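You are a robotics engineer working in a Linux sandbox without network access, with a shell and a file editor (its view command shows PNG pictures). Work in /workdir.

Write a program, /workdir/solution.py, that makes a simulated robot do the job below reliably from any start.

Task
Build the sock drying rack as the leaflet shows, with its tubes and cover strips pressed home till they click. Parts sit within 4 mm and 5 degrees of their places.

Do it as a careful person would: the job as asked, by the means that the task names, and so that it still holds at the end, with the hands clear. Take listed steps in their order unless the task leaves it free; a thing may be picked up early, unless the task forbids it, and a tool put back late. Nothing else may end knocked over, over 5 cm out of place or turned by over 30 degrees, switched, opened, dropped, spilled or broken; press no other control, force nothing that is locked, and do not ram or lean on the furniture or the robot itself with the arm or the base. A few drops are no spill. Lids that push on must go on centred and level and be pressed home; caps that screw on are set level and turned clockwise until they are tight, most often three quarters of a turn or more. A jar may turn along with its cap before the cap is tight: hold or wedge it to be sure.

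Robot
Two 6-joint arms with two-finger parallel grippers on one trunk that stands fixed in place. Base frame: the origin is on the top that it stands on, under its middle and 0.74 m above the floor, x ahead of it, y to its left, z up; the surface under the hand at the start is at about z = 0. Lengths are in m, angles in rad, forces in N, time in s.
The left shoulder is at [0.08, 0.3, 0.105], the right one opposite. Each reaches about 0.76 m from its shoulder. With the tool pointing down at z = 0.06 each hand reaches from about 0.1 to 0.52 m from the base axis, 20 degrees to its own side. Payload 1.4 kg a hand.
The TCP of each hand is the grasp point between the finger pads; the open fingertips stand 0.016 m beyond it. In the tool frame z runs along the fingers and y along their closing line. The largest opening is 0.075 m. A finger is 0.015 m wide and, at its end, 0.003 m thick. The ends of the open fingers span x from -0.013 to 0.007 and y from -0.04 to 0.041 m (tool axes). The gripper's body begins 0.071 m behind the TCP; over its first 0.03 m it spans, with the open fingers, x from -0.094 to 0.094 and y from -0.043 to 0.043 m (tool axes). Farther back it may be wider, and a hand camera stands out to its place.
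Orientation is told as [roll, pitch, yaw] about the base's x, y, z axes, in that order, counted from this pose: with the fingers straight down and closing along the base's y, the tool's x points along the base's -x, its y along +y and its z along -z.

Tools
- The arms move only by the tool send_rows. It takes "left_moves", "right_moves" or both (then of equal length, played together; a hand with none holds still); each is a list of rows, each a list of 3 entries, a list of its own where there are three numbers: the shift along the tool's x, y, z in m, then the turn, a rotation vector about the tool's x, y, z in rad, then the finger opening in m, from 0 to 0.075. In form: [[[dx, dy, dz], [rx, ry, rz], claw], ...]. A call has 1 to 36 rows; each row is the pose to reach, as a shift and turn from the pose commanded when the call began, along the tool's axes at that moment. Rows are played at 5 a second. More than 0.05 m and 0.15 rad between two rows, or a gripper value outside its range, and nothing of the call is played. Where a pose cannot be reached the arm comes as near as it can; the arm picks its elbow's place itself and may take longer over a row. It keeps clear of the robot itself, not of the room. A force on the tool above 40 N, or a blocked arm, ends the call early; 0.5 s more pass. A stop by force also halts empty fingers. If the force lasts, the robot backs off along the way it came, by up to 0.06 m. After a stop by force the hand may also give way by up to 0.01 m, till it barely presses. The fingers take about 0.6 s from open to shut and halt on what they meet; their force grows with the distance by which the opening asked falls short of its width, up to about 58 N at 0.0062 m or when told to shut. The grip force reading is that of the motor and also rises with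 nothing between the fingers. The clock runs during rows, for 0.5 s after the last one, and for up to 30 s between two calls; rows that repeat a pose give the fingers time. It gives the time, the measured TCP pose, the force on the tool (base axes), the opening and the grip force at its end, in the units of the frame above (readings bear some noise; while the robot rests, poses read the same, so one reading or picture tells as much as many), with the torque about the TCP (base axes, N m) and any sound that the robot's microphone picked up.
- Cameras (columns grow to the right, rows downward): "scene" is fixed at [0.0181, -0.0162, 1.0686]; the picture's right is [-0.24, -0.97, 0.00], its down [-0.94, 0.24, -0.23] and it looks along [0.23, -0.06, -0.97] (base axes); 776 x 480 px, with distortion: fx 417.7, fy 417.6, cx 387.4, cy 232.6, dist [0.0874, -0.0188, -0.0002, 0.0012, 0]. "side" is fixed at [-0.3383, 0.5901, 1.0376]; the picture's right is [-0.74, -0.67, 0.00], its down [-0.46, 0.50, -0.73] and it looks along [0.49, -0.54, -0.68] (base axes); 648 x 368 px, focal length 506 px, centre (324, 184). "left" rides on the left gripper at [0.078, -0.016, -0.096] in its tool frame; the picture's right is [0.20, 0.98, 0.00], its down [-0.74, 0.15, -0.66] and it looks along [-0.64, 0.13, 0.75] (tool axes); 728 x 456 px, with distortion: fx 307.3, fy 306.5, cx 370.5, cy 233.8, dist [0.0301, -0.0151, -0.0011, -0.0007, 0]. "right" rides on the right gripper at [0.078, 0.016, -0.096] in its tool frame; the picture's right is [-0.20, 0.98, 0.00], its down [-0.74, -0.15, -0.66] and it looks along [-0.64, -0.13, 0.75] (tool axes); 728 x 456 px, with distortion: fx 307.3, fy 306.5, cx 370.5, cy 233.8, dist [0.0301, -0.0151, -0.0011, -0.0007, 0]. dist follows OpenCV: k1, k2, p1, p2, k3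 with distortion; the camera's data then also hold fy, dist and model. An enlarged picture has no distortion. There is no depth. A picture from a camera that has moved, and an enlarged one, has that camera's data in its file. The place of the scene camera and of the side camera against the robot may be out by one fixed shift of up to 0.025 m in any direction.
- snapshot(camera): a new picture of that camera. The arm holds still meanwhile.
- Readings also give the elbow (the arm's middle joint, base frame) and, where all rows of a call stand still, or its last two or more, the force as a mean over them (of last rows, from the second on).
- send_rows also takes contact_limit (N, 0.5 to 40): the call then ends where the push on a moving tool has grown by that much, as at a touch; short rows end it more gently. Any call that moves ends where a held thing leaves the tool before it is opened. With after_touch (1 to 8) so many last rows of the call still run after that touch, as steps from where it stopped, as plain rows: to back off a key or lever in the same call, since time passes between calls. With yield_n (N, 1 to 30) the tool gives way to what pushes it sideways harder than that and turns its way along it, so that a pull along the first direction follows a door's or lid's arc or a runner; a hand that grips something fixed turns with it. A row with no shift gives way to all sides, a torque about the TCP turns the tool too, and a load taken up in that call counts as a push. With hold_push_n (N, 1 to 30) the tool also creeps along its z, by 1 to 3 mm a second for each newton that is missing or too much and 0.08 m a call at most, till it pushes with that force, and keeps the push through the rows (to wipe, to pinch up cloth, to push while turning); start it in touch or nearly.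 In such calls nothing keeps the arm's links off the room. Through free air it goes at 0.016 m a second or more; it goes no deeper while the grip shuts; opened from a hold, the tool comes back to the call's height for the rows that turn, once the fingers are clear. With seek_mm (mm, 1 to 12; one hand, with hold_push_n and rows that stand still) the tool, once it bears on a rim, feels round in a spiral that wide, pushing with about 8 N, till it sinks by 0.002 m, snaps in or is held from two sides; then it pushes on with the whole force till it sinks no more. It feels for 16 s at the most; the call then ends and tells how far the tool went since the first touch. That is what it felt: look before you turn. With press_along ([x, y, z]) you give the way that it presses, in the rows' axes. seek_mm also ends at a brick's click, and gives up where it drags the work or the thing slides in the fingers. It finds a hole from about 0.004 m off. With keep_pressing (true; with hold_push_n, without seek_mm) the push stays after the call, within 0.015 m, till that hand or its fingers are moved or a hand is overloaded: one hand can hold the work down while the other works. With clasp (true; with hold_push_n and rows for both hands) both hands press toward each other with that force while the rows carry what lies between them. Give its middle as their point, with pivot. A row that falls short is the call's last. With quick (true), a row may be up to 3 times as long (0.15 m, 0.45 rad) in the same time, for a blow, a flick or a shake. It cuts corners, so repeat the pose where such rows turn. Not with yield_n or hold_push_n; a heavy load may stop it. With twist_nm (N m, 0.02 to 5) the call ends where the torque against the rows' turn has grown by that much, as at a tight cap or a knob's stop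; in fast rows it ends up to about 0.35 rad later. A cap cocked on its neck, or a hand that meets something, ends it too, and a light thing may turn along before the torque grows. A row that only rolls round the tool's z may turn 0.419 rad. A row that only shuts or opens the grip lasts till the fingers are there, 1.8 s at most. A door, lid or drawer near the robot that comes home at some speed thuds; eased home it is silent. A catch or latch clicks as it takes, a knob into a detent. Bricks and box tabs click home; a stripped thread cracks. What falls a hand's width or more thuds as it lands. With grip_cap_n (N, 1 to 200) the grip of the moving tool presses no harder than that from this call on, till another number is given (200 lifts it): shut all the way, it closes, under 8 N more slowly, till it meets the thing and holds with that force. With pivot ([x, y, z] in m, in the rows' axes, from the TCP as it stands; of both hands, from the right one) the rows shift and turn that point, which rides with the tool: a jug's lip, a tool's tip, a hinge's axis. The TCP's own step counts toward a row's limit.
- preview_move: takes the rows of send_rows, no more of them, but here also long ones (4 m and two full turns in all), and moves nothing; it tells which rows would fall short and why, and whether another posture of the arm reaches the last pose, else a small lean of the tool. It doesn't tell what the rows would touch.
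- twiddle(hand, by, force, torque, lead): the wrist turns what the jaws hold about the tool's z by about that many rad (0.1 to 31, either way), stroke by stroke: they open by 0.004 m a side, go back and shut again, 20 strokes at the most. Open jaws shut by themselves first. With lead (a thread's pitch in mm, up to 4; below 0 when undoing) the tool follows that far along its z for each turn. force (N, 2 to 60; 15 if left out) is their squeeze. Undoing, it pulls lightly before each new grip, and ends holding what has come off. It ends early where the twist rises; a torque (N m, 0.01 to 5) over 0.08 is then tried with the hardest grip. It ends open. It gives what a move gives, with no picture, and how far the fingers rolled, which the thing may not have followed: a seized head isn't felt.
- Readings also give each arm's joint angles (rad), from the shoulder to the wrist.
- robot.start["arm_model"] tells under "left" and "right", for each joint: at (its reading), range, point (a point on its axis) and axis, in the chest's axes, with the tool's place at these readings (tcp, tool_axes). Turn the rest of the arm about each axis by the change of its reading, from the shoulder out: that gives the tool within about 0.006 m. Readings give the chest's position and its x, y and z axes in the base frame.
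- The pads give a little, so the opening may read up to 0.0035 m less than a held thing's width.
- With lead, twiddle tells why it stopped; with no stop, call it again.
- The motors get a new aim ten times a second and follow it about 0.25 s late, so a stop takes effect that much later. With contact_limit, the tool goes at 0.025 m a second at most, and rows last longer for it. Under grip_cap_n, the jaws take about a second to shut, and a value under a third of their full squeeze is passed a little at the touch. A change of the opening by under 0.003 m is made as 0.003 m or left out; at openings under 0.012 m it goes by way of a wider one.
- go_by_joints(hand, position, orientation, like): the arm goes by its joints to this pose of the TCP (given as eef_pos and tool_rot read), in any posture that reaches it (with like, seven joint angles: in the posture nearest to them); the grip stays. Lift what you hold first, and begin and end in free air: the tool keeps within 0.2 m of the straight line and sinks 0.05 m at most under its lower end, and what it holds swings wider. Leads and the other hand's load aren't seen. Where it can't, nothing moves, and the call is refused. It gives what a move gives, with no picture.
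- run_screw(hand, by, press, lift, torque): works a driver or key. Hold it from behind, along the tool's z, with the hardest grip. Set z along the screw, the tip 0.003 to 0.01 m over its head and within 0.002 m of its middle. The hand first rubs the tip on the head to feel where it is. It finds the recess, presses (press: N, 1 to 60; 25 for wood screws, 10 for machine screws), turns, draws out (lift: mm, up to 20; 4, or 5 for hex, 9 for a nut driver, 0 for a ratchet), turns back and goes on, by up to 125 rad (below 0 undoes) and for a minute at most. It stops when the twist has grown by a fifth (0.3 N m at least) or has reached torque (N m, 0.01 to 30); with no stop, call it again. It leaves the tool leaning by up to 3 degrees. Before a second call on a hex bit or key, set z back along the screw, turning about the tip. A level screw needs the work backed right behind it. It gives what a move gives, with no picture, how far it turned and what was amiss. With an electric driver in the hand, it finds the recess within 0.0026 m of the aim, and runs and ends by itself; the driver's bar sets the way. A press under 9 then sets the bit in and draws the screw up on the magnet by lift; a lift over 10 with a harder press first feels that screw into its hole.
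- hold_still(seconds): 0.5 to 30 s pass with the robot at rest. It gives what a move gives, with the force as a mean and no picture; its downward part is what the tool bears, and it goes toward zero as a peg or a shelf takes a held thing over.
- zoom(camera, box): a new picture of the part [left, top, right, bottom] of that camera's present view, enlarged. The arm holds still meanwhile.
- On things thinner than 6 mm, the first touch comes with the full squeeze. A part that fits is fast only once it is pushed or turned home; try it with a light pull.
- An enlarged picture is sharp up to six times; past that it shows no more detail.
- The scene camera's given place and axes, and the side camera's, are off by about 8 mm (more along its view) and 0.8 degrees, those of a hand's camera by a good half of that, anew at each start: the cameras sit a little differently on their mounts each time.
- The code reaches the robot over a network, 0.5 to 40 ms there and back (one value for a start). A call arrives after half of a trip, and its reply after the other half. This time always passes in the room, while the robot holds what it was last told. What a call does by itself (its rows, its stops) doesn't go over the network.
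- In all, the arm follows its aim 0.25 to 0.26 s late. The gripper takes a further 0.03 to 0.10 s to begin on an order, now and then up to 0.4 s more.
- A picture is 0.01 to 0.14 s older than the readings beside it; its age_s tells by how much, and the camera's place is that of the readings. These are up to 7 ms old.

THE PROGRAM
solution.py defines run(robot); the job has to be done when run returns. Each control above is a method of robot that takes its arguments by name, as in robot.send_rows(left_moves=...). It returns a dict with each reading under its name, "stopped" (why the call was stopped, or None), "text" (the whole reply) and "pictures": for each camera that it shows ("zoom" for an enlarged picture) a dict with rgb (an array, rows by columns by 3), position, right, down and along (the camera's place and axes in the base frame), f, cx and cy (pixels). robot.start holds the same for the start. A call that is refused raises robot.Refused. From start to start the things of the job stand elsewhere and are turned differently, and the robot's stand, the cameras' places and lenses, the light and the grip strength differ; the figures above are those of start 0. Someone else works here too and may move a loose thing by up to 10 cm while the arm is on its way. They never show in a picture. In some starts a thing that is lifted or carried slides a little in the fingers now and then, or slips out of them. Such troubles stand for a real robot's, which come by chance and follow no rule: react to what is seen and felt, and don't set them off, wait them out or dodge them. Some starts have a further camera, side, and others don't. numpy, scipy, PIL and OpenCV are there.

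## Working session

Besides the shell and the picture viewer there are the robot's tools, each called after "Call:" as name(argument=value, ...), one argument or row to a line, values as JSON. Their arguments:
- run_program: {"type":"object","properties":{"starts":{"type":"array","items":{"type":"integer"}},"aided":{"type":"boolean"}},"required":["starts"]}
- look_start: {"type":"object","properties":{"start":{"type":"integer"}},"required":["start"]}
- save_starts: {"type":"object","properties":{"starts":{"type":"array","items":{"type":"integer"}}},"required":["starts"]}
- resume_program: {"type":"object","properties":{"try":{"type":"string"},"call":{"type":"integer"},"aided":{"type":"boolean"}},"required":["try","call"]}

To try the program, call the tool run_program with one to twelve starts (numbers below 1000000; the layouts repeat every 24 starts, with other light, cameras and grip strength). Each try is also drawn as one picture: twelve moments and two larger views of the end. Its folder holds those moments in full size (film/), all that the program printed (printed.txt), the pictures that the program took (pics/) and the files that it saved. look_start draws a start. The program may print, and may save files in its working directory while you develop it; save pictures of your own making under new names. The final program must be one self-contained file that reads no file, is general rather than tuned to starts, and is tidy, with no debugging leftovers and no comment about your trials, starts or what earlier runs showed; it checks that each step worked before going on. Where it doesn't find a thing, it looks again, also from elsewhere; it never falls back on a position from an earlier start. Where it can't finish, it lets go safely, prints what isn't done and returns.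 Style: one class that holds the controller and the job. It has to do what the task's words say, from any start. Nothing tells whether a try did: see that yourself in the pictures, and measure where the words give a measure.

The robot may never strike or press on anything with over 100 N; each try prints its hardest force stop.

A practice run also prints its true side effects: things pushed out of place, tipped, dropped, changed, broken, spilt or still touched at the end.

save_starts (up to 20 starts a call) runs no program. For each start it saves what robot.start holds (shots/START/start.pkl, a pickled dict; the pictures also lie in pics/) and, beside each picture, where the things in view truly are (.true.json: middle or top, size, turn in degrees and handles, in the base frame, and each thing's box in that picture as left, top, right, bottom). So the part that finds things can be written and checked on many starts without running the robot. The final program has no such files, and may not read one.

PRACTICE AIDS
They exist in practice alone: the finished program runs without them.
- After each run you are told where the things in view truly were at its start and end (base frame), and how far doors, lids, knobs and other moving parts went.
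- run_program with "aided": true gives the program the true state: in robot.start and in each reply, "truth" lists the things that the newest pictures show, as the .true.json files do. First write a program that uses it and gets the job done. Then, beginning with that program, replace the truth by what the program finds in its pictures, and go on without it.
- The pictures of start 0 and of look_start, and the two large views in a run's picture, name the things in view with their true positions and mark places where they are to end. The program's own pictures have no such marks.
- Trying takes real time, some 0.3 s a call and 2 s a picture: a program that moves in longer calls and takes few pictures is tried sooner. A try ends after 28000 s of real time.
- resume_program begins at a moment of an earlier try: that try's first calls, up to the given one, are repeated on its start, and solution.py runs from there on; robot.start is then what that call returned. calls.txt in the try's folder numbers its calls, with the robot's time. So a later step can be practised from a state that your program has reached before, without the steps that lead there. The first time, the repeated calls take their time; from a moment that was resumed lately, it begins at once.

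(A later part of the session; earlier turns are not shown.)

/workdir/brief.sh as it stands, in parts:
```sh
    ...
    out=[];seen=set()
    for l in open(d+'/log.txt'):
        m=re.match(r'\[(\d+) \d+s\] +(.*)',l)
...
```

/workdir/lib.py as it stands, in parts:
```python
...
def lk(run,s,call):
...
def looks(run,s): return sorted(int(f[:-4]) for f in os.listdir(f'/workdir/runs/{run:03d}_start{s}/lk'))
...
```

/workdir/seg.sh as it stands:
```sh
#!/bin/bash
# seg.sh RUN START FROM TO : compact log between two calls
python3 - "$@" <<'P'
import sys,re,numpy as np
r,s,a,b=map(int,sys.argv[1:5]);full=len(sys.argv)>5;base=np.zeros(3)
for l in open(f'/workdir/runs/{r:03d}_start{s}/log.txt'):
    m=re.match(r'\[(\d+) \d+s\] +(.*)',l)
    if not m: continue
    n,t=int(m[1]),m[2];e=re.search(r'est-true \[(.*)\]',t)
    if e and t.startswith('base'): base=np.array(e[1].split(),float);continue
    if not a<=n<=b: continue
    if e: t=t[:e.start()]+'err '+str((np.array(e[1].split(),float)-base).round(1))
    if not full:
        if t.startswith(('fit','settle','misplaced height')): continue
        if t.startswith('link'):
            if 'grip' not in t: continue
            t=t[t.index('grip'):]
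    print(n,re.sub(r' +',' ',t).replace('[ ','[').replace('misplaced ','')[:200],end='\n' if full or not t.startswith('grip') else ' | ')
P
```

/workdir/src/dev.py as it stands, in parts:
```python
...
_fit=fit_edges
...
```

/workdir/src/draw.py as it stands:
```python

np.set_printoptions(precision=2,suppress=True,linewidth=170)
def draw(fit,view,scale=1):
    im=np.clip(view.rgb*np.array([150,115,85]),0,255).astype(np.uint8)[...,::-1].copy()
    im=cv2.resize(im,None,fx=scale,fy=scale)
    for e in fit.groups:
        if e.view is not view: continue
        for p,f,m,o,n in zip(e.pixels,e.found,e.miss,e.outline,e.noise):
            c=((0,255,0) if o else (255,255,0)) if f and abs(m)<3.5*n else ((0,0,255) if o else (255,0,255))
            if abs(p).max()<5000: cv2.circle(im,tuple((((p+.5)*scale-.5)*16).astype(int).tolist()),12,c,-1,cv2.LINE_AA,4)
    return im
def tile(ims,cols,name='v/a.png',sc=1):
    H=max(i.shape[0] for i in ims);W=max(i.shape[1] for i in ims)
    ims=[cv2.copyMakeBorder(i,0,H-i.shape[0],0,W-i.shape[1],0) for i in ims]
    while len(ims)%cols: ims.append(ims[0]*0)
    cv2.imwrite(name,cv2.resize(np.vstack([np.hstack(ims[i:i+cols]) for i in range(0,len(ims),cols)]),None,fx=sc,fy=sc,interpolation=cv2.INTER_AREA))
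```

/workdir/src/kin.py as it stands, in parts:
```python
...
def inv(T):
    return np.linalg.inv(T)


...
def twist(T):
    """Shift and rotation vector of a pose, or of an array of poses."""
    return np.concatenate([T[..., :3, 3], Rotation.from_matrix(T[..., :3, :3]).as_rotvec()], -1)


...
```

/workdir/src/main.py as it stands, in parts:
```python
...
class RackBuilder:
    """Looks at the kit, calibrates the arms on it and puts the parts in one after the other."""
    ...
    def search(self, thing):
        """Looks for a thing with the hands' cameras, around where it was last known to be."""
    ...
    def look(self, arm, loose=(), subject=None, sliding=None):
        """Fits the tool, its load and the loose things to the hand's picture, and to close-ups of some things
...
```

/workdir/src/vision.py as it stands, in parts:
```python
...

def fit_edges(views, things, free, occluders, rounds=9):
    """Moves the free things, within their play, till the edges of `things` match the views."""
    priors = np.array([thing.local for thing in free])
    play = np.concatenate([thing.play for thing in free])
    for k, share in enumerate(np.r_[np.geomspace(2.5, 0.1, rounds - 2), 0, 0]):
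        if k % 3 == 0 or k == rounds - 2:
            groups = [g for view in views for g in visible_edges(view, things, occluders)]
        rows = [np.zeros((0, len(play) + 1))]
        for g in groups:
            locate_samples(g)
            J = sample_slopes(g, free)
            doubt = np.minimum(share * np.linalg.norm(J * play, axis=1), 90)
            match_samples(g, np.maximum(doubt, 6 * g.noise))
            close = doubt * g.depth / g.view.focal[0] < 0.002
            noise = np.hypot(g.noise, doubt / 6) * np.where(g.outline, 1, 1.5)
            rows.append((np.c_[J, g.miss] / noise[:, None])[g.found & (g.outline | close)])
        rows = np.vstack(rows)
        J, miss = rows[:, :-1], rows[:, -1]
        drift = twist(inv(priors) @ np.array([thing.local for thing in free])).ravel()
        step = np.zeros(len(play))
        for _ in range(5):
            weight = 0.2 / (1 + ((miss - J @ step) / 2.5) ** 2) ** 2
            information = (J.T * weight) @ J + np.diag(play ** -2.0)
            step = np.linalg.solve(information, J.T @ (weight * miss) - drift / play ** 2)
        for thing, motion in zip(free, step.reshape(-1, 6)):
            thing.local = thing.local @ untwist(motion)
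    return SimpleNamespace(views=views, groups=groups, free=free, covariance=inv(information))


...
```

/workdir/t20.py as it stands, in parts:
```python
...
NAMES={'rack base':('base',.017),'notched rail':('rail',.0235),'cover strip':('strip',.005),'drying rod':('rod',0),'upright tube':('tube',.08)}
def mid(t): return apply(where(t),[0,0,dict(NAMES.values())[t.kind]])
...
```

```bash
cd /workdir; nproc; free -g | head -2; df -h /workdir | tail -1; cat t20.py; cat show.py; cat sub.py; ls runs | tr '\n' ' '
```

```text
2
               total        used        free      shared  buff/cache   available
Mem:               3           0           3           0           0           3
/dev/vda        252G   14G   68G  17% /
# offline in-hand test: t20.py RUN STARTS perturb every
from lib import *
NAMES={'rack base':('base',.017),'notched rail':('rail',.0235),'cover strip':('strip',.005),'drying rod':('rod',0),'upright tube':('tube',.08)}
def mid(t): return apply(where(t),[0,0,dict(NAMES.values())[t.kind]])
def err(t,truth):
    c=[x['centre'] for x in truth if NAMES.get(x['name'],'?')[0]==t.kind]
    return min((mid(t)-x for x in c),key=np.linalg.norm)*1000 if c else np.full(3,np.nan)
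if __name__=='__main__':
  run=int(sys.argv[1]);pert=float(sys.argv[3]);every=int(sys.argv[4]);rng=np.random.default_rng(1);stat={};t0=time.time();n=0
  for s in map(int,sys.argv[2].split(',')):
    off=np.zeros(3)
    for c in looks(run,s)[::every]:
        b=lk(run,s,c);arm,loose,subject=b.extra[:3]
        if not arm.load or (len(sys.argv)>5 and arm.load.kind not in sys.argv[5]): continue
        if run<19:
            arm.grip.local=np.eye(4);arm.grip.play=spread((2,.4,2),(.8,2,.8));b.take_hold(arm,arm.load,b.grasp_of(arm))
        if b.seat is None or mid(arm.load)[2]-where(b.seat)[2,3]-dict(NAMES.values())[arm.load.kind]<HANDLING[arm.load.kind].depth: continue
        d=pert*rng.uniform(-1,1,6)*spread((28,0,6),(0,9,0));arm.held_at=h=arm.held_at@untwist(d)
        b.look(arm,loose,subject,arm.grip);n+=1
        e=err(b.base,b.robot.truth);off=off if np.isnan(e[0]) else e
        e=err(arm.load,b.robot.truth)-off;moved=np.abs(twist(inv(h)@arm.held_at)).max()>1e-9
        bad=np.linalg.norm(e)>3.5;k=stat.setdefault(arm.load.kind,[0,0,0]);k[0]+=1;k[1]+=int(moved);k[2]+=int(bad)
        if bad: print(s,c,arm.load.kind,'W' if b.other(arm).watching else '-','d',d[[0,2,4]]*1000,'moved',twist(inv(h)@arm.held_at)[[0,2,4]]*1000,'err',e)
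  print(stat,(time.time()-t0)/n)
# show.py COLS SCALE run_start:fit ...
import sys,cv2,glob,numpy as np
exec(open('/workdir/src/draw.py').read())
ims=[]
for a in sys.argv[3:]:
    r,s,n=a.split(':')
    for k in n.split(','): ims.append(cv2.imread(f'/workdir/runs/{int(r):03d}_start{s}/fits/{int(k):03d}.jpg'))
tile(ims,int(sys.argv[1]),sc=float(sys.argv[2]))
def sub(f,*pairs):
    p=f'/workdir/src/{f}.py';s=open(p).read()
    for a,b in zip(pairs[::2],pairs[1::2]):
        assert s.count(a)==1,(s.count(a),a)
        s=s.replace(a,b)
    open(p,'w').write(s)
000_start3 000_start8 003_start5 004_start17 005_start17 006_start17 007_start17 007_start7 008_start12 009_start7 010_start7 011_start0 011_start11 011_start14 011_start21 012_start0 012_start10 012_start14 012_start17 012_start2 012_start3 012_start5 012_start8 013_start8 014_start1 014_start10 014_start11 014_start13 014_start14 014_start2 014_start3 014_start4 014_start5 014_start6 015_start10 015_start11 016_start1 016_start13 016_start4 016_start8 017_start1 017_start13 017_start14 018_start1 018_start11 018_start13 018_start20 018_start5 020_start100 020_start102 020_start104 020_start106 020_start108 020_start109 020_start115 020_start117 020_start118 020_start96 020_start98 020_start99 024_start109 024_start200 024_start201 024_start203 024_start204 024_start207 024_start210 024_start98 025_start301 025_start303 025_start305 025_start307 025_start309 025_start311 025_start313 025_start315 025_start317 025_start319 025_start321 025_start323 026_start400 026_start401 026_start402 026_start403 026_start404 026_start405 026_start406 026_start407 026_start408 026_start409 026_start410 026_start411 
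```

```bash
cd /workdir && cat src/shapes.py
```

```text
# ---------------------------------------------------------------- shapes of the parts

SOCKET_X, SOCKET_Y, SOCKET_TOP, TRAY_FLOOR = 0.112, 0.076, 0.0333, 0.006
TUBE_R, TUBE_LENGTH = 0.008, 0.16
HALF_BAR, HALF_WIDTH, PEG_X, STRIP_TOP = 0.1075, 0.010, 0.0991, 0.0098
RAIL_UNDER, RAIL_NOTCH, RAIL_TOP, PEG_TOP = 0.0168, 0.0278, 0.039, 0.046
ROD_R, HALF_ROD = 0.005, 0.1312
RAIL_LEVEL = TRAY_FLOOR + TUBE_LENGTH - 0.016
NOTCHES = (np.arange(6) - 2.5) * 0.034
HOLDER_SLOTS = (np.arange(4) - 1.5) * 0.06
SOCKETS = list(itertools.product((-SOCKET_X, SOCKET_X), (-SOCKET_Y, SOCKET_Y)))
TEAL, YELLOW, WHITE, WOOD, DARK, GREY, STEEL, UNSEEN = range(8)


def ring(centre, axis, radius, count):
    """Points of a circle and its tangents there."""
    axis = unit(axis)
    u = unit(np.cross(axis, np.eye(3)[np.argmin(np.abs(axis))]))
    angle = np.arange(count)[:, None] * 2 * np.pi / count
    spokes = np.cos(angle) * u + np.sin(angle) * np.cross(axis, u)
    return np.asarray(centre) + radius * spokes, np.cross(axis, spokes)


def along(a, b, spacing):
    """Evenly spread points between two ends."""
    a, b = np.asarray(a, float), np.asarray(b, float)
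    count = max(1, round(np.linalg.norm(b - a) / spacing))
    return a + (np.arange(count)[:, None] + 0.5) / count * (b - a)


def edge(points, tangents, colour, radius=0.0):
    """Edge samples; with a radius they lie on the outline of a cylinder round these points."""
    rows = np.c_[points, np.broadcast_to(tangents, points.shape), np.tile([radius, colour], (len(points), 1))]
    return [("edges", rows)]


def line(a, b, colour, spacing=0.004, radius=0.0):
    return edge(along(a, b, spacing), unit(np.subtract(b, a)), colour, radius)


def circle(centre, axis, radius, colour, count=16):
    return edge(*ring(centre, axis, radius, count), colour)


def hull(corners, colour=UNSEEN):
    """A convex solid, which hides what is behind it."""
    corners = np.asarray(corners, float)
    centre = (corners.min(0) + corners.max(0)) / 2
    return [("solids", SimpleNamespace(planes=np.unique(ConvexHull(corners).equations.round(6), axis=0),
                                       centre=centre, radius=np.linalg.norm(corners - centre, axis=1).max(),
                                       colour=colour))]


def corners_of(low, high):
    return np.array(list(itertools.product(*zip(low, high))), float)


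def box(low, high, colour, spacing):
    corners = corners_of(low, high)
    return sum((line(a, b, colour, spacing) for a, b in itertools.combinations(corners, 2)
                if np.count_nonzero(a != b) == 1), hull(corners, colour))


def cylinder(a, b, radius, colour, spacing=0.004, rims=(0, 1), count=16):
    axis = np.subtract(b, a)
    pieces = hull(np.vstack([ring(end, axis, radius, 14)[0] for end in (a, b)]), colour)
    pieces += line(a, b, colour, spacing, radius) + line(a, b, colour, spacing, -radius)
    return sum((circle((a, b)[end], axis, radius, colour, count) for end in rims), pieces)


def bulk(low, high, radius=0.0):
    """A box, grown by a radius, that the arms keep clear of."""
    return [("bulk", np.r_[np.add(low, high) / 2, np.abs(np.subtract(high, low)) / 2, radius])]


def make_shape(pieces):
    def every(name):
        return [value for key, value in pieces if key == name]
    return SimpleNamespace(edges=np.vstack(every("edges") + [np.zeros((0, 8))]), solids=every("solids"),
                           bulk=np.reshape(every("bulk"), (-1, 7)))


def base_shape():
    pieces = hull(corners_of((-0.14, -0.105, 0), (0.14, 0.105, TRAY_FLOOR)))
    pieces += bulk((-0.14, -0.105, 0), (0.14, 0.105, TRAY_FLOOR))
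    for s in (-1, 1):
        for rim in (((s * 0.136, -0.1, 0), (s * 0.14, 0.1, 0.016)), ((-0.135, s * 0.101, 0), (0.135, s * 0.105, 0.016))):
            pieces += hull(corners_of(*rim)) + bulk(*rim)
    for x, y in SOCKETS:
        pieces += cylinder((x, y, TRAY_FLOOR), (x, y, SOCKET_TOP), 0.014, TEAL, 0.003, count=32)
        pieces += bulk((x - 0.01, y - 0.01, 0), (x + 0.01, y + 0.01, SOCKET_TOP - 0.004), 0.004)
    return make_shape(pieces)


def tube_shape():
    pieces = cylinder((0, 0, 0.0012), (0, 0, TUBE_LENGTH - 0.0012), TUBE_R, STEEL, 0.003, count=32)
    return make_shape(pieces + bulk((0, 0, 0.006), (0, 0, TUBE_LENGTH - 0.006), TUBE_R))


def rail_shape():
    pieces = hull(corners_of((-HALF_BAR, -HALF_WIDTH, RAIL_UNDER), (HALF_BAR, HALF_WIDTH, RAIL_NOTCH)), TEAL)
    pieces += bulk((-HALF_BAR, -HALF_WIDTH, RAIL_UNDER), (HALF_BAR, HALF_WIDTH, RAIL_TOP))
    outline, bevel, half_notch = [], 0.0018, 0.0056
    for a, b in zip(np.r_[-HALF_BAR, NOTCHES + half_notch], np.r_[NOTCHES - half_notch, HALF_BAR]):
        tooth = [(a, RAIL_NOTCH), (a, RAIL_TOP - bevel), (a + bevel, RAIL_TOP),
                 (b - bevel, RAIL_TOP), (b, RAIL_TOP - bevel), (b, RAIL_NOTCH)]
        pieces += hull([(x, y, z) for x, z in tooth for y in (-HALF_WIDTH, HALF_WIDTH)], TEAL)
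        outline += tooth
    outline[0], outline[-1] = (-HALF_BAR, RAIL_UNDER), (HALF_BAR, RAIL_UNDER)
    for (x0, z0), (x1, z1) in zip(outline, outline[1:] + outline[:1]):
        pieces += line((x0, -HALF_WIDTH, z0), (x0, HALF_WIDTH, z0), TEAL, 0.007)
        if np.hypot(x1 - x0, z1 - z0) > 2 * bevel:
            pieces += sum((line((x0, y, z0), (x1, y, z1), TEAL) for y in (-HALF_WIDTH, HALF_WIDTH)), [])
    for s in (-1, 1):
        pieces += cylinder((s * SOCKET_Y, 0, 0), (s * SOCKET_Y, 0, RAIL_UNDER), 0.0135, TEAL, count=24)
        pieces += bulk((s * SOCKET_Y - 0.012, -0.012, 0), (s * SOCKET_Y + 0.012, 0.012, RAIL_UNDER))
        pieces += cylinder((s * PEG_X, 0, RAIL_TOP), (s * PEG_X, 0, PEG_TOP), 0.0028, TEAL, rims=(1,), count=10)
        pieces += bulk((s * PEG_X, 0, RAIL_TOP), (s * PEG_X, 0, PEG_TOP - 0.002), 0.003)
    return make_shape(pieces)


def rod_shape():
    neck = HALF_ROD - 0.0064
    pieces = cylinder((-neck, 0, 0), (neck, 0, 0), ROD_R, WHITE, 0.008, rims=())
    for s in (-1, 1):
        pieces += cylinder((s * neck, 0, 0), (s * HALF_ROD, 0, 0), 0.0072, WHITE, 0.003)
    return make_shape(pieces + bulk((-neck, 0, 0), (neck, 0, 0), ROD_R))


def strip_shape():
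    ends = (-HALF_BAR, -HALF_WIDTH, 0), (HALF_BAR, HALF_WIDTH, STRIP_TOP)
    pieces = box(*ends, YELLOW, 0.003) + bulk(*ends)
    for s in (-1, 1):
        pieces += circle((s * PEG_X, 0, STRIP_TOP), UP, 0.0035, YELLOW)
    return make_shape(pieces)


def holder_shape():
    ends = (-0.115, -0.03, 0), (0.115, 0.03, 0.032)
    return make_shape(box(*ends, WOOD, 0.006) + bulk(*ends))


def rest_shape():
    pieces = bulk((-0.08, -0.1075, 0), (0.08, 0.1075, 0.008))
    return make_shape(sum((bulk((s * 0.055, -0.1075, 0), (s * 0.075, 0.1075, 0.025)) for s in (-1, 1)), pieces))


def leaflet_shape():
    """The leaflet leans back from its lower edge, which lies along x; its back is toward +y."""
    return make_shape(sum((bulk((-0.22, 0.5 * z, 0), (0.22, 0.2, z + 0.045)) for z in np.arange(0, 0.26, 0.045)), []))


def body_shape():
    """The arms' feet and the camera's pole."""
    pieces = bulk((-0.012, 0, 0), (-0.012, 0, 1.5), 0.035) + bulk((-0.012, 0, 0), (-0.012, 0, 0.02), 0.055)
    pieces += hull(corners_of((-0.03, -0.02, 0), (0.01, 0.02, 0.8)))
    for x, y, z in ARM_FOOT.values():
        pieces += bulk((x, y, 0), (x + 0.005, y, z), 0.05) + bulk((x - 0.038, y - 0.1, 0), (x + 0.038, y + 0.1, 0.02))
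    return make_shape(pieces)


def guard_shape():
    """What the robot's own check keeps the hands away from."""
    pieces = bulk((-0.014, 0, 0), (-0.014, 0, 1.5), 0.006) + bulk((-0.033, 0, 0), (-0.033, 0, 0.032), 0.06)
    for _, y, _ in ARM_FOOT.values():
        pieces += bulk((0.036, y, 0.104), (0.036, y, 0.144), 0.044) + bulk((0.053, y, 0), (0.053, y, 0.075), 0.032)
        pieces += bulk((-0.006, y - 0.082, 0), (0.07, y + 0.082, 0.046), 0.015)
    return make_shape(pieces)


def room_shape():
    """The table and the wall behind it."""
    return make_shape(bulk((-2, -2, -1), (2, 2, -0.002)) + bulk((0.76, -2, 0), (1, 2, 2)))


def finger_shape(side):
    """A finger, in the tool's frame when the hand is shut."""
    outline = np.array([(-43.3, 0.9, -31.7), (-15.5, -0.9, -0.9), (-3.4, -0.9, 12.7), (6.5, -0.8, 13),
                        (7.5, 1.6, 12.9), (7.7, 6.3, -14.1), (8, 20.9, -50)])
    waist = [(8, 0.3, -14), (-27.3, -0.1, -14), (-26, 5, -14), outline[5]]
    root = [(9, 3, -60), (8, 21, -60), (-66, 2.5, -57), (-66, 20, -57), outline[0], outline[6]]
    heel = [(x, y, z) for y in (4, 22) for x, z in ((-48, -36), (-96, -52), (-96, -60), (-48, -60))]
    scale = np.array([1, side, 1]) * 1e-3
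    pieces = sum((hull(np.array(part) * scale, DARK) for part in ([*outline[1:5], *waist], waist + root, heel)), [])
    return make_shape(sum((line(a * scale, b * scale, DARK, 0.0025) for a, b in zip(outline, outline[1:])), pieces))


def link_shapes(eye):
    """What hides the view on each link of an arm, and on its tool with the camera at `eye`."""
    extents = {0: [((-0.04, -0.04, -0.105), (0.05, 0.04, 0.04))],
               1: [((-0.035, -0.04, 0), (0.035, 0.04, 0.3))],
               2: [((-0.095, -0.05, -0.04), (0.035, 0.05, 0.08)), ((-0.09, -0.036, 0.08), (-0.03, 0.036, 0.28))],
               3: [((-0.08, -0.036, -0.03), (0.035, 0.036, 0.11))],
               6: [((-0.096, -0.048, -0.088), (0.008, 0.048, -0.06)), ((-0.092, -0.032, -0.2), (-0.012, 0.032, -0.088)),
                   ((-0.02, eye[1] - 0.008, -0.125), (0.07, eye[1] + 0.008, -0.108)),
                   (eye + (-0.01, -0.016, -0.03), eye + (0.028, 0.016, 0.008))]}
    return {link: make_shape(sum((hull(corners_of(*ends)) for ends in boxes), [])) for link, boxes in extents.items()}


SHAPES = {"base": base_shape(), "tube": tube_shape(), "rail": rail_shape(), "rod": rod_shape(),
          "strip": strip_shape(), "holder": holder_shape(), "rest": rest_shape(), "leaflet": leaflet_shape(),
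          "body": body_shape(), "guard": guard_shape(), "room": room_shape()}
SERIALS = itertools.count()


def make_thing(kind, local, parent=None, play=None, shape=None):
    """Something rigid, placed in its parent's frame; `play` tells how far that may be wrong."""
    return SimpleNamespace(serial=next(SERIALS), kind=kind, local=local, parent=parent, play=play,
                           shape=shape or SHAPES.get(kind), seat=None, origin=None, astray=False, clicks=0, failures=0)


def where(thing):
    return thing.local if thing.parent is None else where(thing.parent) @ thing.local


def put(thing, world_pose, parent, play):
    thing.local = world_pose.copy() if parent is None else inv(where(parent)) @ world_pose
    thing.parent, thing.play = parent, play


def lineage(thing):
    return [thing] + (lineage(thing.parent) if thing.parent else [])


def bounds(thing, margin=0.0):
    rows = thing.shape.bulk
    reach = rows[:, 3:6] + rows[:, 6:] + margin
    return (rows[:, :3] - reach).min(0), (rows[:, :3] + reach).max(0)


def extent(things, margin=0.0):
    """World points that enclose the things."""
    return np.vstack([apply(where(thing), corners_of(*bounds(thing, margin))) for thing in things])


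def covers(thing, point):
    """Whether a point lies within a thing's outline, seen along the thing's z."""
    return np.all(np.abs(apply(inv(where(thing)), point))[:2] < bounds(thing, 0.004)[1][:2])


def make_kit():
    """All the things of the job, not yet placed."""
    base, rest, holder = (make_thing(kind, np.eye(4)) for kind in ("base", "rest", "holder"))
    return ([base] + [make_thing(kind, np.eye(4)) for kind in ("rail", "rail", "strip", "strip")] + [rest, holder]
            + [make_thing("rod", shifted((0, y, 0.023)), rest) for y in NOTCHES]
            + [make_thing("tube", shifted((x, 0, 0.005)), holder) for x in HOLDER_SLOTS])


def make_seats(base):
    """The places of all parts on the base, in the leaflet's order."""
    across = turned(2, np.pi / 2)
    poses = {"tube": [shifted((x, y, TRAY_FLOOR)) for x, y in SOCKETS],
             "rail": [shifted((x, 0, RAIL_LEVEL)) @ across for x in (-SOCKET_X, SOCKET_X)],
             "rod": [shifted((0, y, RAIL_LEVEL + RAIL_NOTCH + ROD_R)) for y in NOTCHES],
             "strip": [shifted((x, 0, RAIL_LEVEL + RAIL_TOP)) @ across for x in (-SOCKET_X, SOCKET_X)]}
    return {kind: [make_thing("seat", pose, base) for pose in poses[kind]] for kind in poses}


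def make_arm(hand, start):
    """What is known of an arm: its posture, its calibration and the things that ride on it."""
    eye = inv(read_pose(start, hand)) @ camera_pose(start["pictures"][hand])
    links = {i: make_thing("link", np.eye(4), shape=shape) for i, shape in link_shapes(eye[:3, 3]).items()}
    tool = links[6]
    arm = SimpleNamespace(hand=hand, links=links, tool=tool, camera=make_thing(hand, eye, tool, spread(3, 0.4)),
                          fingers=[make_thing("finger", np.eye(4), tool, shape=finger_shape(side)) for side in (-1, 1)],
                          grip=make_thing("grip", np.eye(4), tool, spread((2, 0.4, 2), (0.8, 2, 0.8))),
                          errors=ERROR_MEAN, bias=np.eye(4), sightings=[], load=None, held_at=None, lifted=None,
                          failures=0, opening=0.075, in_step=True, watching=False)
    read_arm(arm, start)
    arm.command = arm.q
    return arm


def read_arm(arm, reply):
    arm.q = joint_angles(inv(shifted(ARM_FOOT[arm.hand])) @ read_pose(reply, arm.hand))
    arm.gap, arm.readings = reply[arm.hand + "_finger_gap"], list(reply[arm.hand + "_joint angles"])
    frames = true_frames(arm.hand, arm.errors, arm.q)
    for i, link in arm.links.items():
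        link.local = frames[i]
    arm.tool.local = frames[6] @ arm.bias
    for side, finger in zip((-1, 1), arm.fingers):
        finger.local = shifted(side * arm.gap / 2 * EY)
```

```bash
cd /workdir && cat > t33.py <<'E'
# labels the looks where has_slid fired: t33.py RUN [RUN..]
from t20 import *
import glob
np.set_printoptions(precision=1,suppress=True,linewidth=200)
G=RackBuilder.look.__globals__;_fit=G['fit_edges'];_al=G['align']
def measure(F,part):
    out={}
    for g in F.groups:
        if g.thing is part:
            tight=g.found&(np.abs(g.miss)<3*g.noise)
            out[g.view.camera.kind[0]]=(int((tight&g.outline).sum()),int((g.found&g.outline).sum()),int(g.outline.sum()))
    return out
for run in map(int,sys.argv[1:]):
  for d in sorted(glob.glob(f'runs/{run:03d}_start*')):
    s=int(d.split('start')[1]);L=looks(run,s)
    fired=sorted({max(c for c in L if c<int(m[1])) for l in open(d+'/log.txt') for m in [re.match(r'\[(\d+) .*ALIGN grip',l)] if m})
    offs=[(int(m[1]),np.array(m[2].split(),float)) for l in open(d+'/log.txt') for m in [re.match(r'\[(\d+) .*base true.*est-true \[(.*)\]',l)] if m]
    if s==403: fired=[c for c in fired if not 570<c<900]
    for c in fired:
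        b=lk(run,s,c);arm,loose,subject,sl=b.extra;part=arm.load;rec=[];h=arm.held_at;mv=[]
        def fit(*a,**k):
            F=_fit(*a,**k);rec.append((mid(part),measure(F,part)));return F
        def al(v,t,m,*a,**k):
            x=m.local;r=_al(v,t,m,*a,**k);mv.append(twist(inv(x)@m.local));return r
        G['fit_edges']=fit;G['align']=al
        b.look(arm,loose,subject,sl)
        off=min(offs,key=lambda o:abs(o[0]-c))[1]
        T=[x['centre'] for x in b.robot.truth if NAMES.get(x['name'],'?')[0]==part.kind]
        if len(rec)<2 or not T: continue
        t=min(T,key=lambda x:np.linalg.norm(rec[0][0]-x))
        e=[np.linalg.norm((r[0]-t)*1000-off) for r in rec]
        print(s,c,part.kind,sum(mv)[[0,2,4]]*(1000,1000,57.3),'err %.1f>%.1f'%tuple(e),'BAD' if e[1]>e[0]+1.5 else 'GOOD' if e[0]>e[1]+1.5 else '',' '.join(f'{k}{rec[0][1].get(k)}>{rec[1][1].get(k)}'.replace(' ','') for k in 'lrs' if k in rec[0][1]),flush=True)
E
(python3 t33.py 25 > v/t33_25.txt 2>&1 &) ; python3 t33.py 26 > v/t33_26.txt 2>&1; sleep 20; wc -l v/t33_2?.txt; grep -hE 'BAD|GOOD' v/t33_2?.txt
```

```text
   74 v/t33_25.txt
   86 v/t33_26.txt
  160 total
309 65 tube [-25.   0.   0.] err 0.6>23.7 BAD l(56,56,71)>(55,55,56) r(63,65,74)>(61,65,70) s(8,10,28)>(5,6,13)
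309 69 tube [26.   0.  -0.6] err 26.0>1.1 GOOD l(56,58,88)>(71,71,71) r(65,76,102)>(70,74,74) s(28,32,57)>(40,40,40)
311 185 tube [19. -0.  0.] err 3.0>18.1 BAD l(29,33,37)>(12,13,15) r(62,62,72)>(51,53,62) s(22,25,39)>(21,21,29)
311 195 tube [-19.  -0.  -0.] err 19.4>0.8 GOOD l(25,28,32)>(23,26,29) r(51,52,62)>(75,75,75) s(17,23,32)>(40,43,44)
311 243 tube [ 8. -0. -0.] err 0.8>3.2 BAD l(43,51,68)>(52,64,68) r(63,65,70)>(56,61,66) s(1,2,27)>(2,2,24)
311 497 rod [ 0.  -3.   2.4] err 2.3>0.3 GOOD l(7,12,14)>(6,11,14) r(42,54,94)>(32,37,93) s(49,49,49)>(45,45,45)
311 505 rod [-0.   4.  -2.4] err 1.8>5.0 BAD l(8,8,8)>(9,9,9) r(40,49,96)>(37,55,93) s(46,47,47)>(49,49,49)
311 520 rod [-0.  -7.   4.2] err 5.4>1.9 GOOD l(0,2,12)>(8,8,11) r(31,52,94)>(33,36,97) s(49,50,50)>(45,45,45)
311 559 rod [-0. -4.  0.] err 3.8>1.4 GOOD l(4,10,14)>(12,16,16) r(24,35,94)>(17,23,94) s(45,45,46)>(46,46,46)
317 150 tube [-15.   0.  -0.] err 15.3>1.0 GOOD l(60,65,71)>(80,80,81) r(70,74,81)>(82,83,83)
400 64 tube [-20.   0.  -0.] err 20.2>1.1 GOOD l(60,60,70)>(82,84,84) r(66,70,80)>(94,96,96) s(40,46,57)>(49,53,70)
401 164 tube [ 1. -0.  0.] err 3.4>4.9 BAD l(59,65,67)>(61,64,66) r(63,64,77)>(63,67,76)
401 215 tube [2. 0. 0.] err 0.8>3.0 BAD l(76,85,87)>(69,83,83) r(50,52,52)>(50,51,51) s(11,15,19)>(13,15,17)
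401 521 rod [-1.   7.  -4.2] err 2.8>8.5 BAD l(13,13,23)>(10,11,23) r(25,34,90)>(25,36,71) s(29,32,46)>(21,27,51)
407 160 tube [-0.   8.  -8.4] err 1.4>7.2 BAD r(68,75,81)>(68,85,89) s(2,2,3)>(0,1,3)
407 177 tube [ -3.    8.  -14.4] err 6.2>11.2 BAD r(58,69,88)>(79,95,105) s(7,8,12)>(12,14,20)
```

```bash
cd /workdir; ./seg.sh 26 401 470 546 full | grep -vE '^\d* ?fit|  fit| fit |rail true|base true|link' | cut -c1-170; echo; ./seg.sh 26 404 519 573 full | grep -vE ' fit |rail true|base true|link' | cut -c1-170
```

```text
470 base [0.3 -0. 0. 0.3 -0.7 -1.1] rod [0. -0.1 0. -0. 0.1 -0.5] rod [-0.1 -0.2 0.1 0. 0.2 0.5] rod [0.1 -0.1 0. 0. 0. 2.5]
470 inspect rod [1.4 -1.6 0.6 0.9 -1.6 0.3]
470 inspect rod [-1.1 0.8 3.8 -1.3 0.8 2.6]
470 rod true [320. -7. 183.] tilt 34 err [1.1 -0.7 0.2]
470 rod true [387. -4. 183.] tilt 51 err [1. -0.9 0.1]
470 ==== PICK left rod [462.6 350.7 22.9] grasp [0. 0. 6.] 0.0
470 turn [0. 0. 0.] q [0. 59. 143. 108. 2. 139.] guard [221.1]
473 settle [0.8 -0.8 0.1 -13.3 -4.8 2.8]
475 rod true [473. 345. 23.] tilt 11 err [-3.2 0.9 -0.3]
475 pick rod [-1.1 1.7 -0.1 -1.1 1.7 -0.2]
477 glide [0.3 -0.1 0.3 -4.3 -4.9 0.6] F [-0.9, -0.5, 1.4] gap 0.0278 trail [-0.1 1.2 -7.1] [-0.1 0.3 -0.3]
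479 glide [-0.1 -1.1 -1.8 0. 11. -2.4] F [-0.2, 0.1, -2.8] gap 0.0089
479 ==== PLACE rod [0. 85. 182.8] [481.5 4.9 182.8]
479 turn [48. 0. 0.] q [-87. 58. 109. 82. -59. 92.] guard [195.]
483 watcher True [109.7 -115.8 198.8] [1.3 -0.7 2.2 0.4 0.6 0.2]
486 ALIGN grip rod [0. 0. -1. 0. -0. 0.]
486 rod true [487. 5. 245.] tilt 59 err [2. 0.3 -1.8]
487 settle [-0.5 0.3 3.8 0.7 -7.4 -3.9]
490 ALIGN grip rod [0. 0. -3. -0. 31.4 -0. ]
490 rod true [487. -2. 208.] tilt 60 err [0.1 -1. 1.1]
490 line_up rod [0.4 -1.5 21.8 -6. -1.4 30.8]
491 settle [0.5 -1.2 -1.5 -4.5 -3.5 -0.5]
494 ALIGN grip rod [0. 0. 1. 0. -10.5 0. ]
494 rod true [490. -2. 200.] tilt 59 err [2.3 0.2 -1.3]
494 line_up rod [0.8 -0.4 18.5 4. -0.2 13.3]
495 settle [0.6 0.2 -2.1 8.7 6.6 3.1]
498 ALIGN grip rod [0. 0. -1. -0. 0. -0.]
498 ALIGN grip rod [-1. 0. 0. -0. 0. -0.]
498 rod true [488. -2. 202.] tilt 59 err [1.8 -0.3 -0.9]
498 line_up rod [0.2 -0.8 18.6 -0.6 -0.8 18. ]
499 glide [2.8 2.2 12.3 0.5 -33.7 12.5] F [4.0, -6.0, 4.9] gap 0.0089
499 height rod [1.6 2.3 14.5 4.4 2.4 14.7]
501 press 6 [1.4 1.2 9.1 -2.6 -29.5 5.8] F [-0.59, 1.06, 5.23]
501 height rod [0.9 1.2 10.9 2.2 1.2 11.7]
501 !! MISS
502 glide [-1.3 2.4 11.1 -7. -16.2 3.9] F [-4.2, 5.7, -3.8] gap 0.0089
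505 ALIGN grip rod [0. 0. -3. 0. 20.9 0. ]
505 rod true [489. 3. 229.] tilt 62 err [0.3 0.5 0.7]
506 settle [-0.8 -0.1 2.3 -3.2 -0.8 0.3]
509 ALIGN grip rod [-0. -0. -3. -0. 20.9 -0. ]
509 rod true [489. -2. 204.] tilt 59 err [0.4 0.8 1.4]
509 line_up rod [-0.3 0.3 21.8 -0.7 0.3 23.4]
510 glide [4.6 1. 14.2 -16.3 -44.9 14.2] F [2.8, -6.5, 5.8] gap 0.0089
510 height rod [3.2 0.9 14.5 6.3 1.1 18.5]
512 press 6 [3.1 -0.2 10.9 -17.6 -37.6 5.6] F [-1.28, 1.91, 5.11]
512 height rod [2.6 -0.2 11. 3.8 -0.2 15.2]
512 !! MISS
513 glide [-0.7 2.2 7.6 -3. -8.2 3.9] F [-4.9, 6.6, -4.2] gap 0.0089
516 ALIGN grip rod [0. 0. -3. 0. 31.4 0. ]
516 rod true [491. -1. 225.] tilt 61 err [0.6 0.5 0.8]
517 settle [1.4 -1.1 -0.8 -6.3 -3.4 -1.1]
520 ALIGN grip rod [0. 0. -1. 0. 31.4 0. ]
520 rod true [491. -4. 200.] tilt 59 err [-1.1 0.2 3. ]
520 line_up rod [-1. -2.4 22. 1. -2.3 18.3]
521 settle [0.5 0. -1.3 6.4 -3. 3.1]
524 ALIGN grip rod [-0. 0. 7. -0. -73.3 0. ]
524 ALIGN grip rod [-1. 0. 0. -0. 0. -0.]
524 rod true [491. -1. 199.] tilt 59 err [-5.5 0. 6.6]
524 line_up rod [1.8 0.4 17.4 -10.5 0.7 28.2]
525 settle [-2.5 0.8 3.8 -6. -2.6 0.9]
528 rod true [493. -1. 200.] tilt 58 err [-4.7 -0.1 6.9]
528 line_up rod [-1.2 0.3 22.8 -2.3 0.3 25.5]
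529 settle [0.4 -0.1 2.4 -8.8 -9.4 1.4]
532 ALIGN grip rod [0. 0. -1. 0. 0. -0.]
532 rod true [495. -1. 198.] tilt 58 err [-4.1 0.1 5.8]
532 line_up rod [2.5 0.5 17. -0.7 0.6 25.1]
533 settle [-0.2 -0.1 3.9 -3.9 -0.1 -1.3]
536 rod true [494. 0. 201.] tilt 58 err [-3.3 -0.1 5. ]
536 line_up rod [2.8 1.5 20.8 -1.2 1.4 25.6]
537 settle [-0.5 1.9 3. 0.2 -0.7 2.6]
540 rod true [493. 1. 200.] tilt 57 err [-3.2 -0.6 6. ]
540 line_up rod [2.3 1.9 20.8 -2.6 1.9 25.5]
541 glide [3.4 0.1 16.1 6.9 -77. 20.3] F [0.8, -5.3, 9.9] gap 0.0089
541 height rod [1.2 0.1 18.8 5.7 0.3 17.9]
543 press 6 [3.5 0.1 14.1 -6.7 -51.7 8.6] F [1.19, -2.82, 9.39]
543 height rod [2.6 0.1 15.3 4.4 0.2 17.2]
543 !! MISS
544 glide [0.7 -1.1 -10.2 -9. -9.2 1.2] F [3.3, -6.1, 1.8] gap 0.0089
544 !! TROUBLE RuntimeError: the rod does not go in IN ['assemble', 'advance', 'place']

519 inspect rod [0.5 -3. 0.2 1.2 -3. -0.2]
519 inspect rod [-0.2 2.6 -0.3 0.5 2.7 0. ]
519 rod true [150. 2. 183.] tilt 24 err [35.4 1.9 0.2]
519 rod true [150. 2. 183.] tilt 24 err [1.6 -0.8 0. ]
519 rod true [285. 21. 183.] tilt 34 err [1.3 -0.6 -0.3]
519 rod true [184. 5. 183.] tilt 34 err [35.2 3. -0.2]
519 ==== PICK left rod [318.5 362.2 23. ] grasp [0. 0. 6.] 15.0
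519 turn [0. 0. 0.] q [17. 6. 213. 84. 20. 126.] guard [156.1]
522 settle [-0.6 -2. -1.5 -10.8 4. 2.5]
524 rod true [338. 355. 23.] tilt 11 err [0.9 -0.8 -0.1]
524 pick rod [-1.6 -0. 0. -1.4 0.1 -0.1]
525 glide [-1.1 0.2 -0.2 -4.6 7.1 -1.7] F [-0.6, -1.3, 2.1] gap 0.0278 trail [0.7 -0.8 0. ]
527 glide [1. 0.4 0.6 -0.9 -2.9 0.5] F [0.1, 0.2, -3.1] gap 0.0088
527 ==== PLACE rod [0. 51. 182.8] [230.5 21.4 182.8]
527 turn [12. 0. 0.] q [-111. 15. 139. 124. -14. 38.] guard [127.2]
531 watcher True [193.8 -386.2 309.1] [-0.5 -0.6 1.7 1.5 -1.1 -1.7]
534 rod true [251. 15. 231.] tilt 23 err [2.1 -1.1 -0.1]
535 settle [-0.3 1.1 -2.4 8.3 -1.5 1.2]
538 rod true [250. 15. 200.] tilt 24 err [1.7 -0.7 -0.3]
538 line_up rod [-0.8 0.8 17.3 -0.9 0.8 16.4]
539 settle [-0. 0.3 -1.2 5.9 0.2 -1.5]
542 rod true [250. 15. 202.] tilt 24 err [1.9 -1.2 0.3]
542 line_up rod [-0.9 0.3 20.7 -0.3 0.4 18.2]
543 glide [-2. 3.3 10.5 -13.9 -9.4 -3.9] F [1.5, -3.8, 8.0] gap 0.0088
543 height rod [-1.5 3.2 10.9 -2.3 3.1 14.2]
545 press 6 [-2.2 2.8 9.5 -13.9 -7.5 -3.4] F [-0.79, -0.3, 11.24]
545 height rod [-1.7 2.7 9.8 -2.5 2.7 13.1]
545 !! MISS
546 glide [0.4 0.7 1.9 -4.3 -7.9 0. ] F [-1.8, 4.1, -4.9] gap 0.0088
549 rod true [249. 18. 218.] tilt 24 err [1.7 -1. 0.3]
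550 settle [-0.2 0.1 -1.3 6.1 3.5 0.5]
553 rod true [251. 15. 201.] tilt 23 err [1.2 -1.4 -0.1]
553 line_up rod [-0.1 0.2 18. -0.6 0.1 18.2]
554 glide [-2.7 3.2 10.1 -19.3 -10.9 -2.9] F [1.1, -3.1, 8.3] gap 0.0088
554 height rod [-2.2 3.1 9.8 -2.9 3. 14.4]
556 press 6 [-2.3 2.8 8.8 -16.8 -5.9 -4.2] F [-1.13, 1.73, 7.66]
556 height rod [-1.7 2.7 8.9 -2.7 2.6 12.8]
556 !! MISS
557 glide [1.1 -0.2 2. -4.6 -4.9 -0.6] F [-2.2, 3.7, -4.0] gap 0.0088
560 rod true [250. 17. 218.] tilt 24 err [1.3 -1.3 0. ]
561 settle [-1.1 0.3 1.4 -4.7 0.6 0. ]
564 rod true [250. 14. 205.] tilt 23 err [1.5 -0.8 -0.7]
564 line_up rod [-0.7 -0.2 20.8 -1.5 -0.3 22.2]
565 settle [-0.9 -0.5 -1.2 1. 0.4 -1.7]
568 rod true [251. 15. 202.] tilt 23 err [1.3 -0.9 -0.4]
568 line_up rod [-0.4 0.6 19.1 -0.1 0.6 18.4]
569 glide [-1.3 3.1 10.4 -6. -6.1 -0.9] F [1.1, -3.5, 8.6] gap 0.0088
569 height rod [-1.1 3.1 11.6 -1.4 3.1 13.1]
571 press 6 [-1.9 2.6 9.1 -14.9 -7.5 -4.6] F [-1.3, 2.24, 7.28]
571 height rod [-1.3 2.6 9.4 -2.3 2.5 12.9]
571 !! MISS
572 glide [1.8 -1. 2.5 -2.4 -6.7 2. ] F [-2.0, 2.8, -3.5] gap 0.0088
572 !! TROUBLE RuntimeError: the rod does not go in IN ['assemble', 'advance', 'place']grep: warning: stray \ before d
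```

```bash
cd /workdir && ls runs/026_start404 && sed -n 540,546p runs/026_start404/calls.txt | cut -c1-300; cat > t34.py <<'E'
# how often a part caught on the rim and whether the wiggle freed it
import re,glob,sys,numpy as np,collections
S=collections.defaultdict(list)
for run in sys.argv[1:]:
  for d in sorted(glob.glob(f'runs/{int(run):03d}_start*')):
    H=[];first=True
    for l in open(d+'/log.txt'):
        m=re.search(r'^\[(\d+).*misplaced height (\w+) \[(.*)\]',l)
        if m: H.append((m[2],np.array(m[3].split(),float).reshape(2,3),m[1]))
        if '==== PICK' in l: first=True
        if 'TROUBLE' in l: H=[]
        if ('inserted' in l or '!! MISS' in l) and H:
            k=H[0][0];rest={'tube':18,'rail':7,'rod':2,'strip':0}[k]
            if first: S[k].append((H[0][1][:,2].max()>rest+4,'inserted' in l,np.linalg.norm(H[0][1][:,:2],axis=1).max(),d[5:]+':'+H[0][2]))
            H=[];first=False
for k,v in S.items():
    print(k,len(v),'caught',sum(x[0] for x in v),'freed',sum(x[0] and x[1] for x in v),'missed uncaught',sum(not x[0] and not x[1] for x in v))
    print('   freed drift',[round(x[2],1) for x in v if x[0] and x[1]]);print('   missed',[(round(x[2],1),x[3]) for x in v if not x[1]])
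E
python3 t34.py 20 25 26 | sed 's/np.float64//g'
```

```text
calls.txt
film
film.png
fits
lk
log.txt
pics
printed.txt
rp
solution.py
st
540 1092.2 s snapshot
541 1092.2 s zoom
542 1092.3 s zoom
543 1094.8 s send_rows
544 1098.9 s send_rows
545 1100.6 s send_rows
546 1101.9 s send_rows
tube 138 caught 10 freed 5 missed uncaught 2
   freed drift [(3.3), (0.6), (0.8), (3.8), (3.8)]
   missed [((4.3), '020_start106:198'), ((4.4), '020_start108:69'), ((4.1), '025_start303:204'), ((1.4), '025_start311:189'), ((3.8), '026_start406:241'), ((1.8), '026_start407:172'), ((2.9), '026_start408:180')]
rail 66 caught 2 freed 2 missed uncaught 0
   freed drift [(0.8), (1.4)]
   missed []
rod 207 caught 6 freed 1 missed uncaught 1
   freed drift [(1.6)]
   missed [((1.5), '020_start104:478'), ((0.9), '020_start118:514'), ((3.4), '025_start311:517'), ((5.0), '026_start401:499'), ((3.8), '026_start401:603'), ((3.9), '026_start404:543')]
strip 66 caught 19 freed 9 missed uncaught 1
   freed drift [(3.5), (1.1), (2.5), (0.9), (2.2), (1.9), (2.2), (0.4), (2.2)]
   missed [((2.2), '020_start117:727'), ((1.4), '020_start118:617'), ((2.4), '020_start118:689'), ((1.2), '025_start309:631'), ((1.2), '025_start313:562'), ((0.4), '026_start403:607'), ((3.0), '026_start405:622'), ((1.3), '026_start406:863'), ((2.8), '026_start408:694'), ((2.5), '026_start408:772'), ((2.0), '026_start409:600')]
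```

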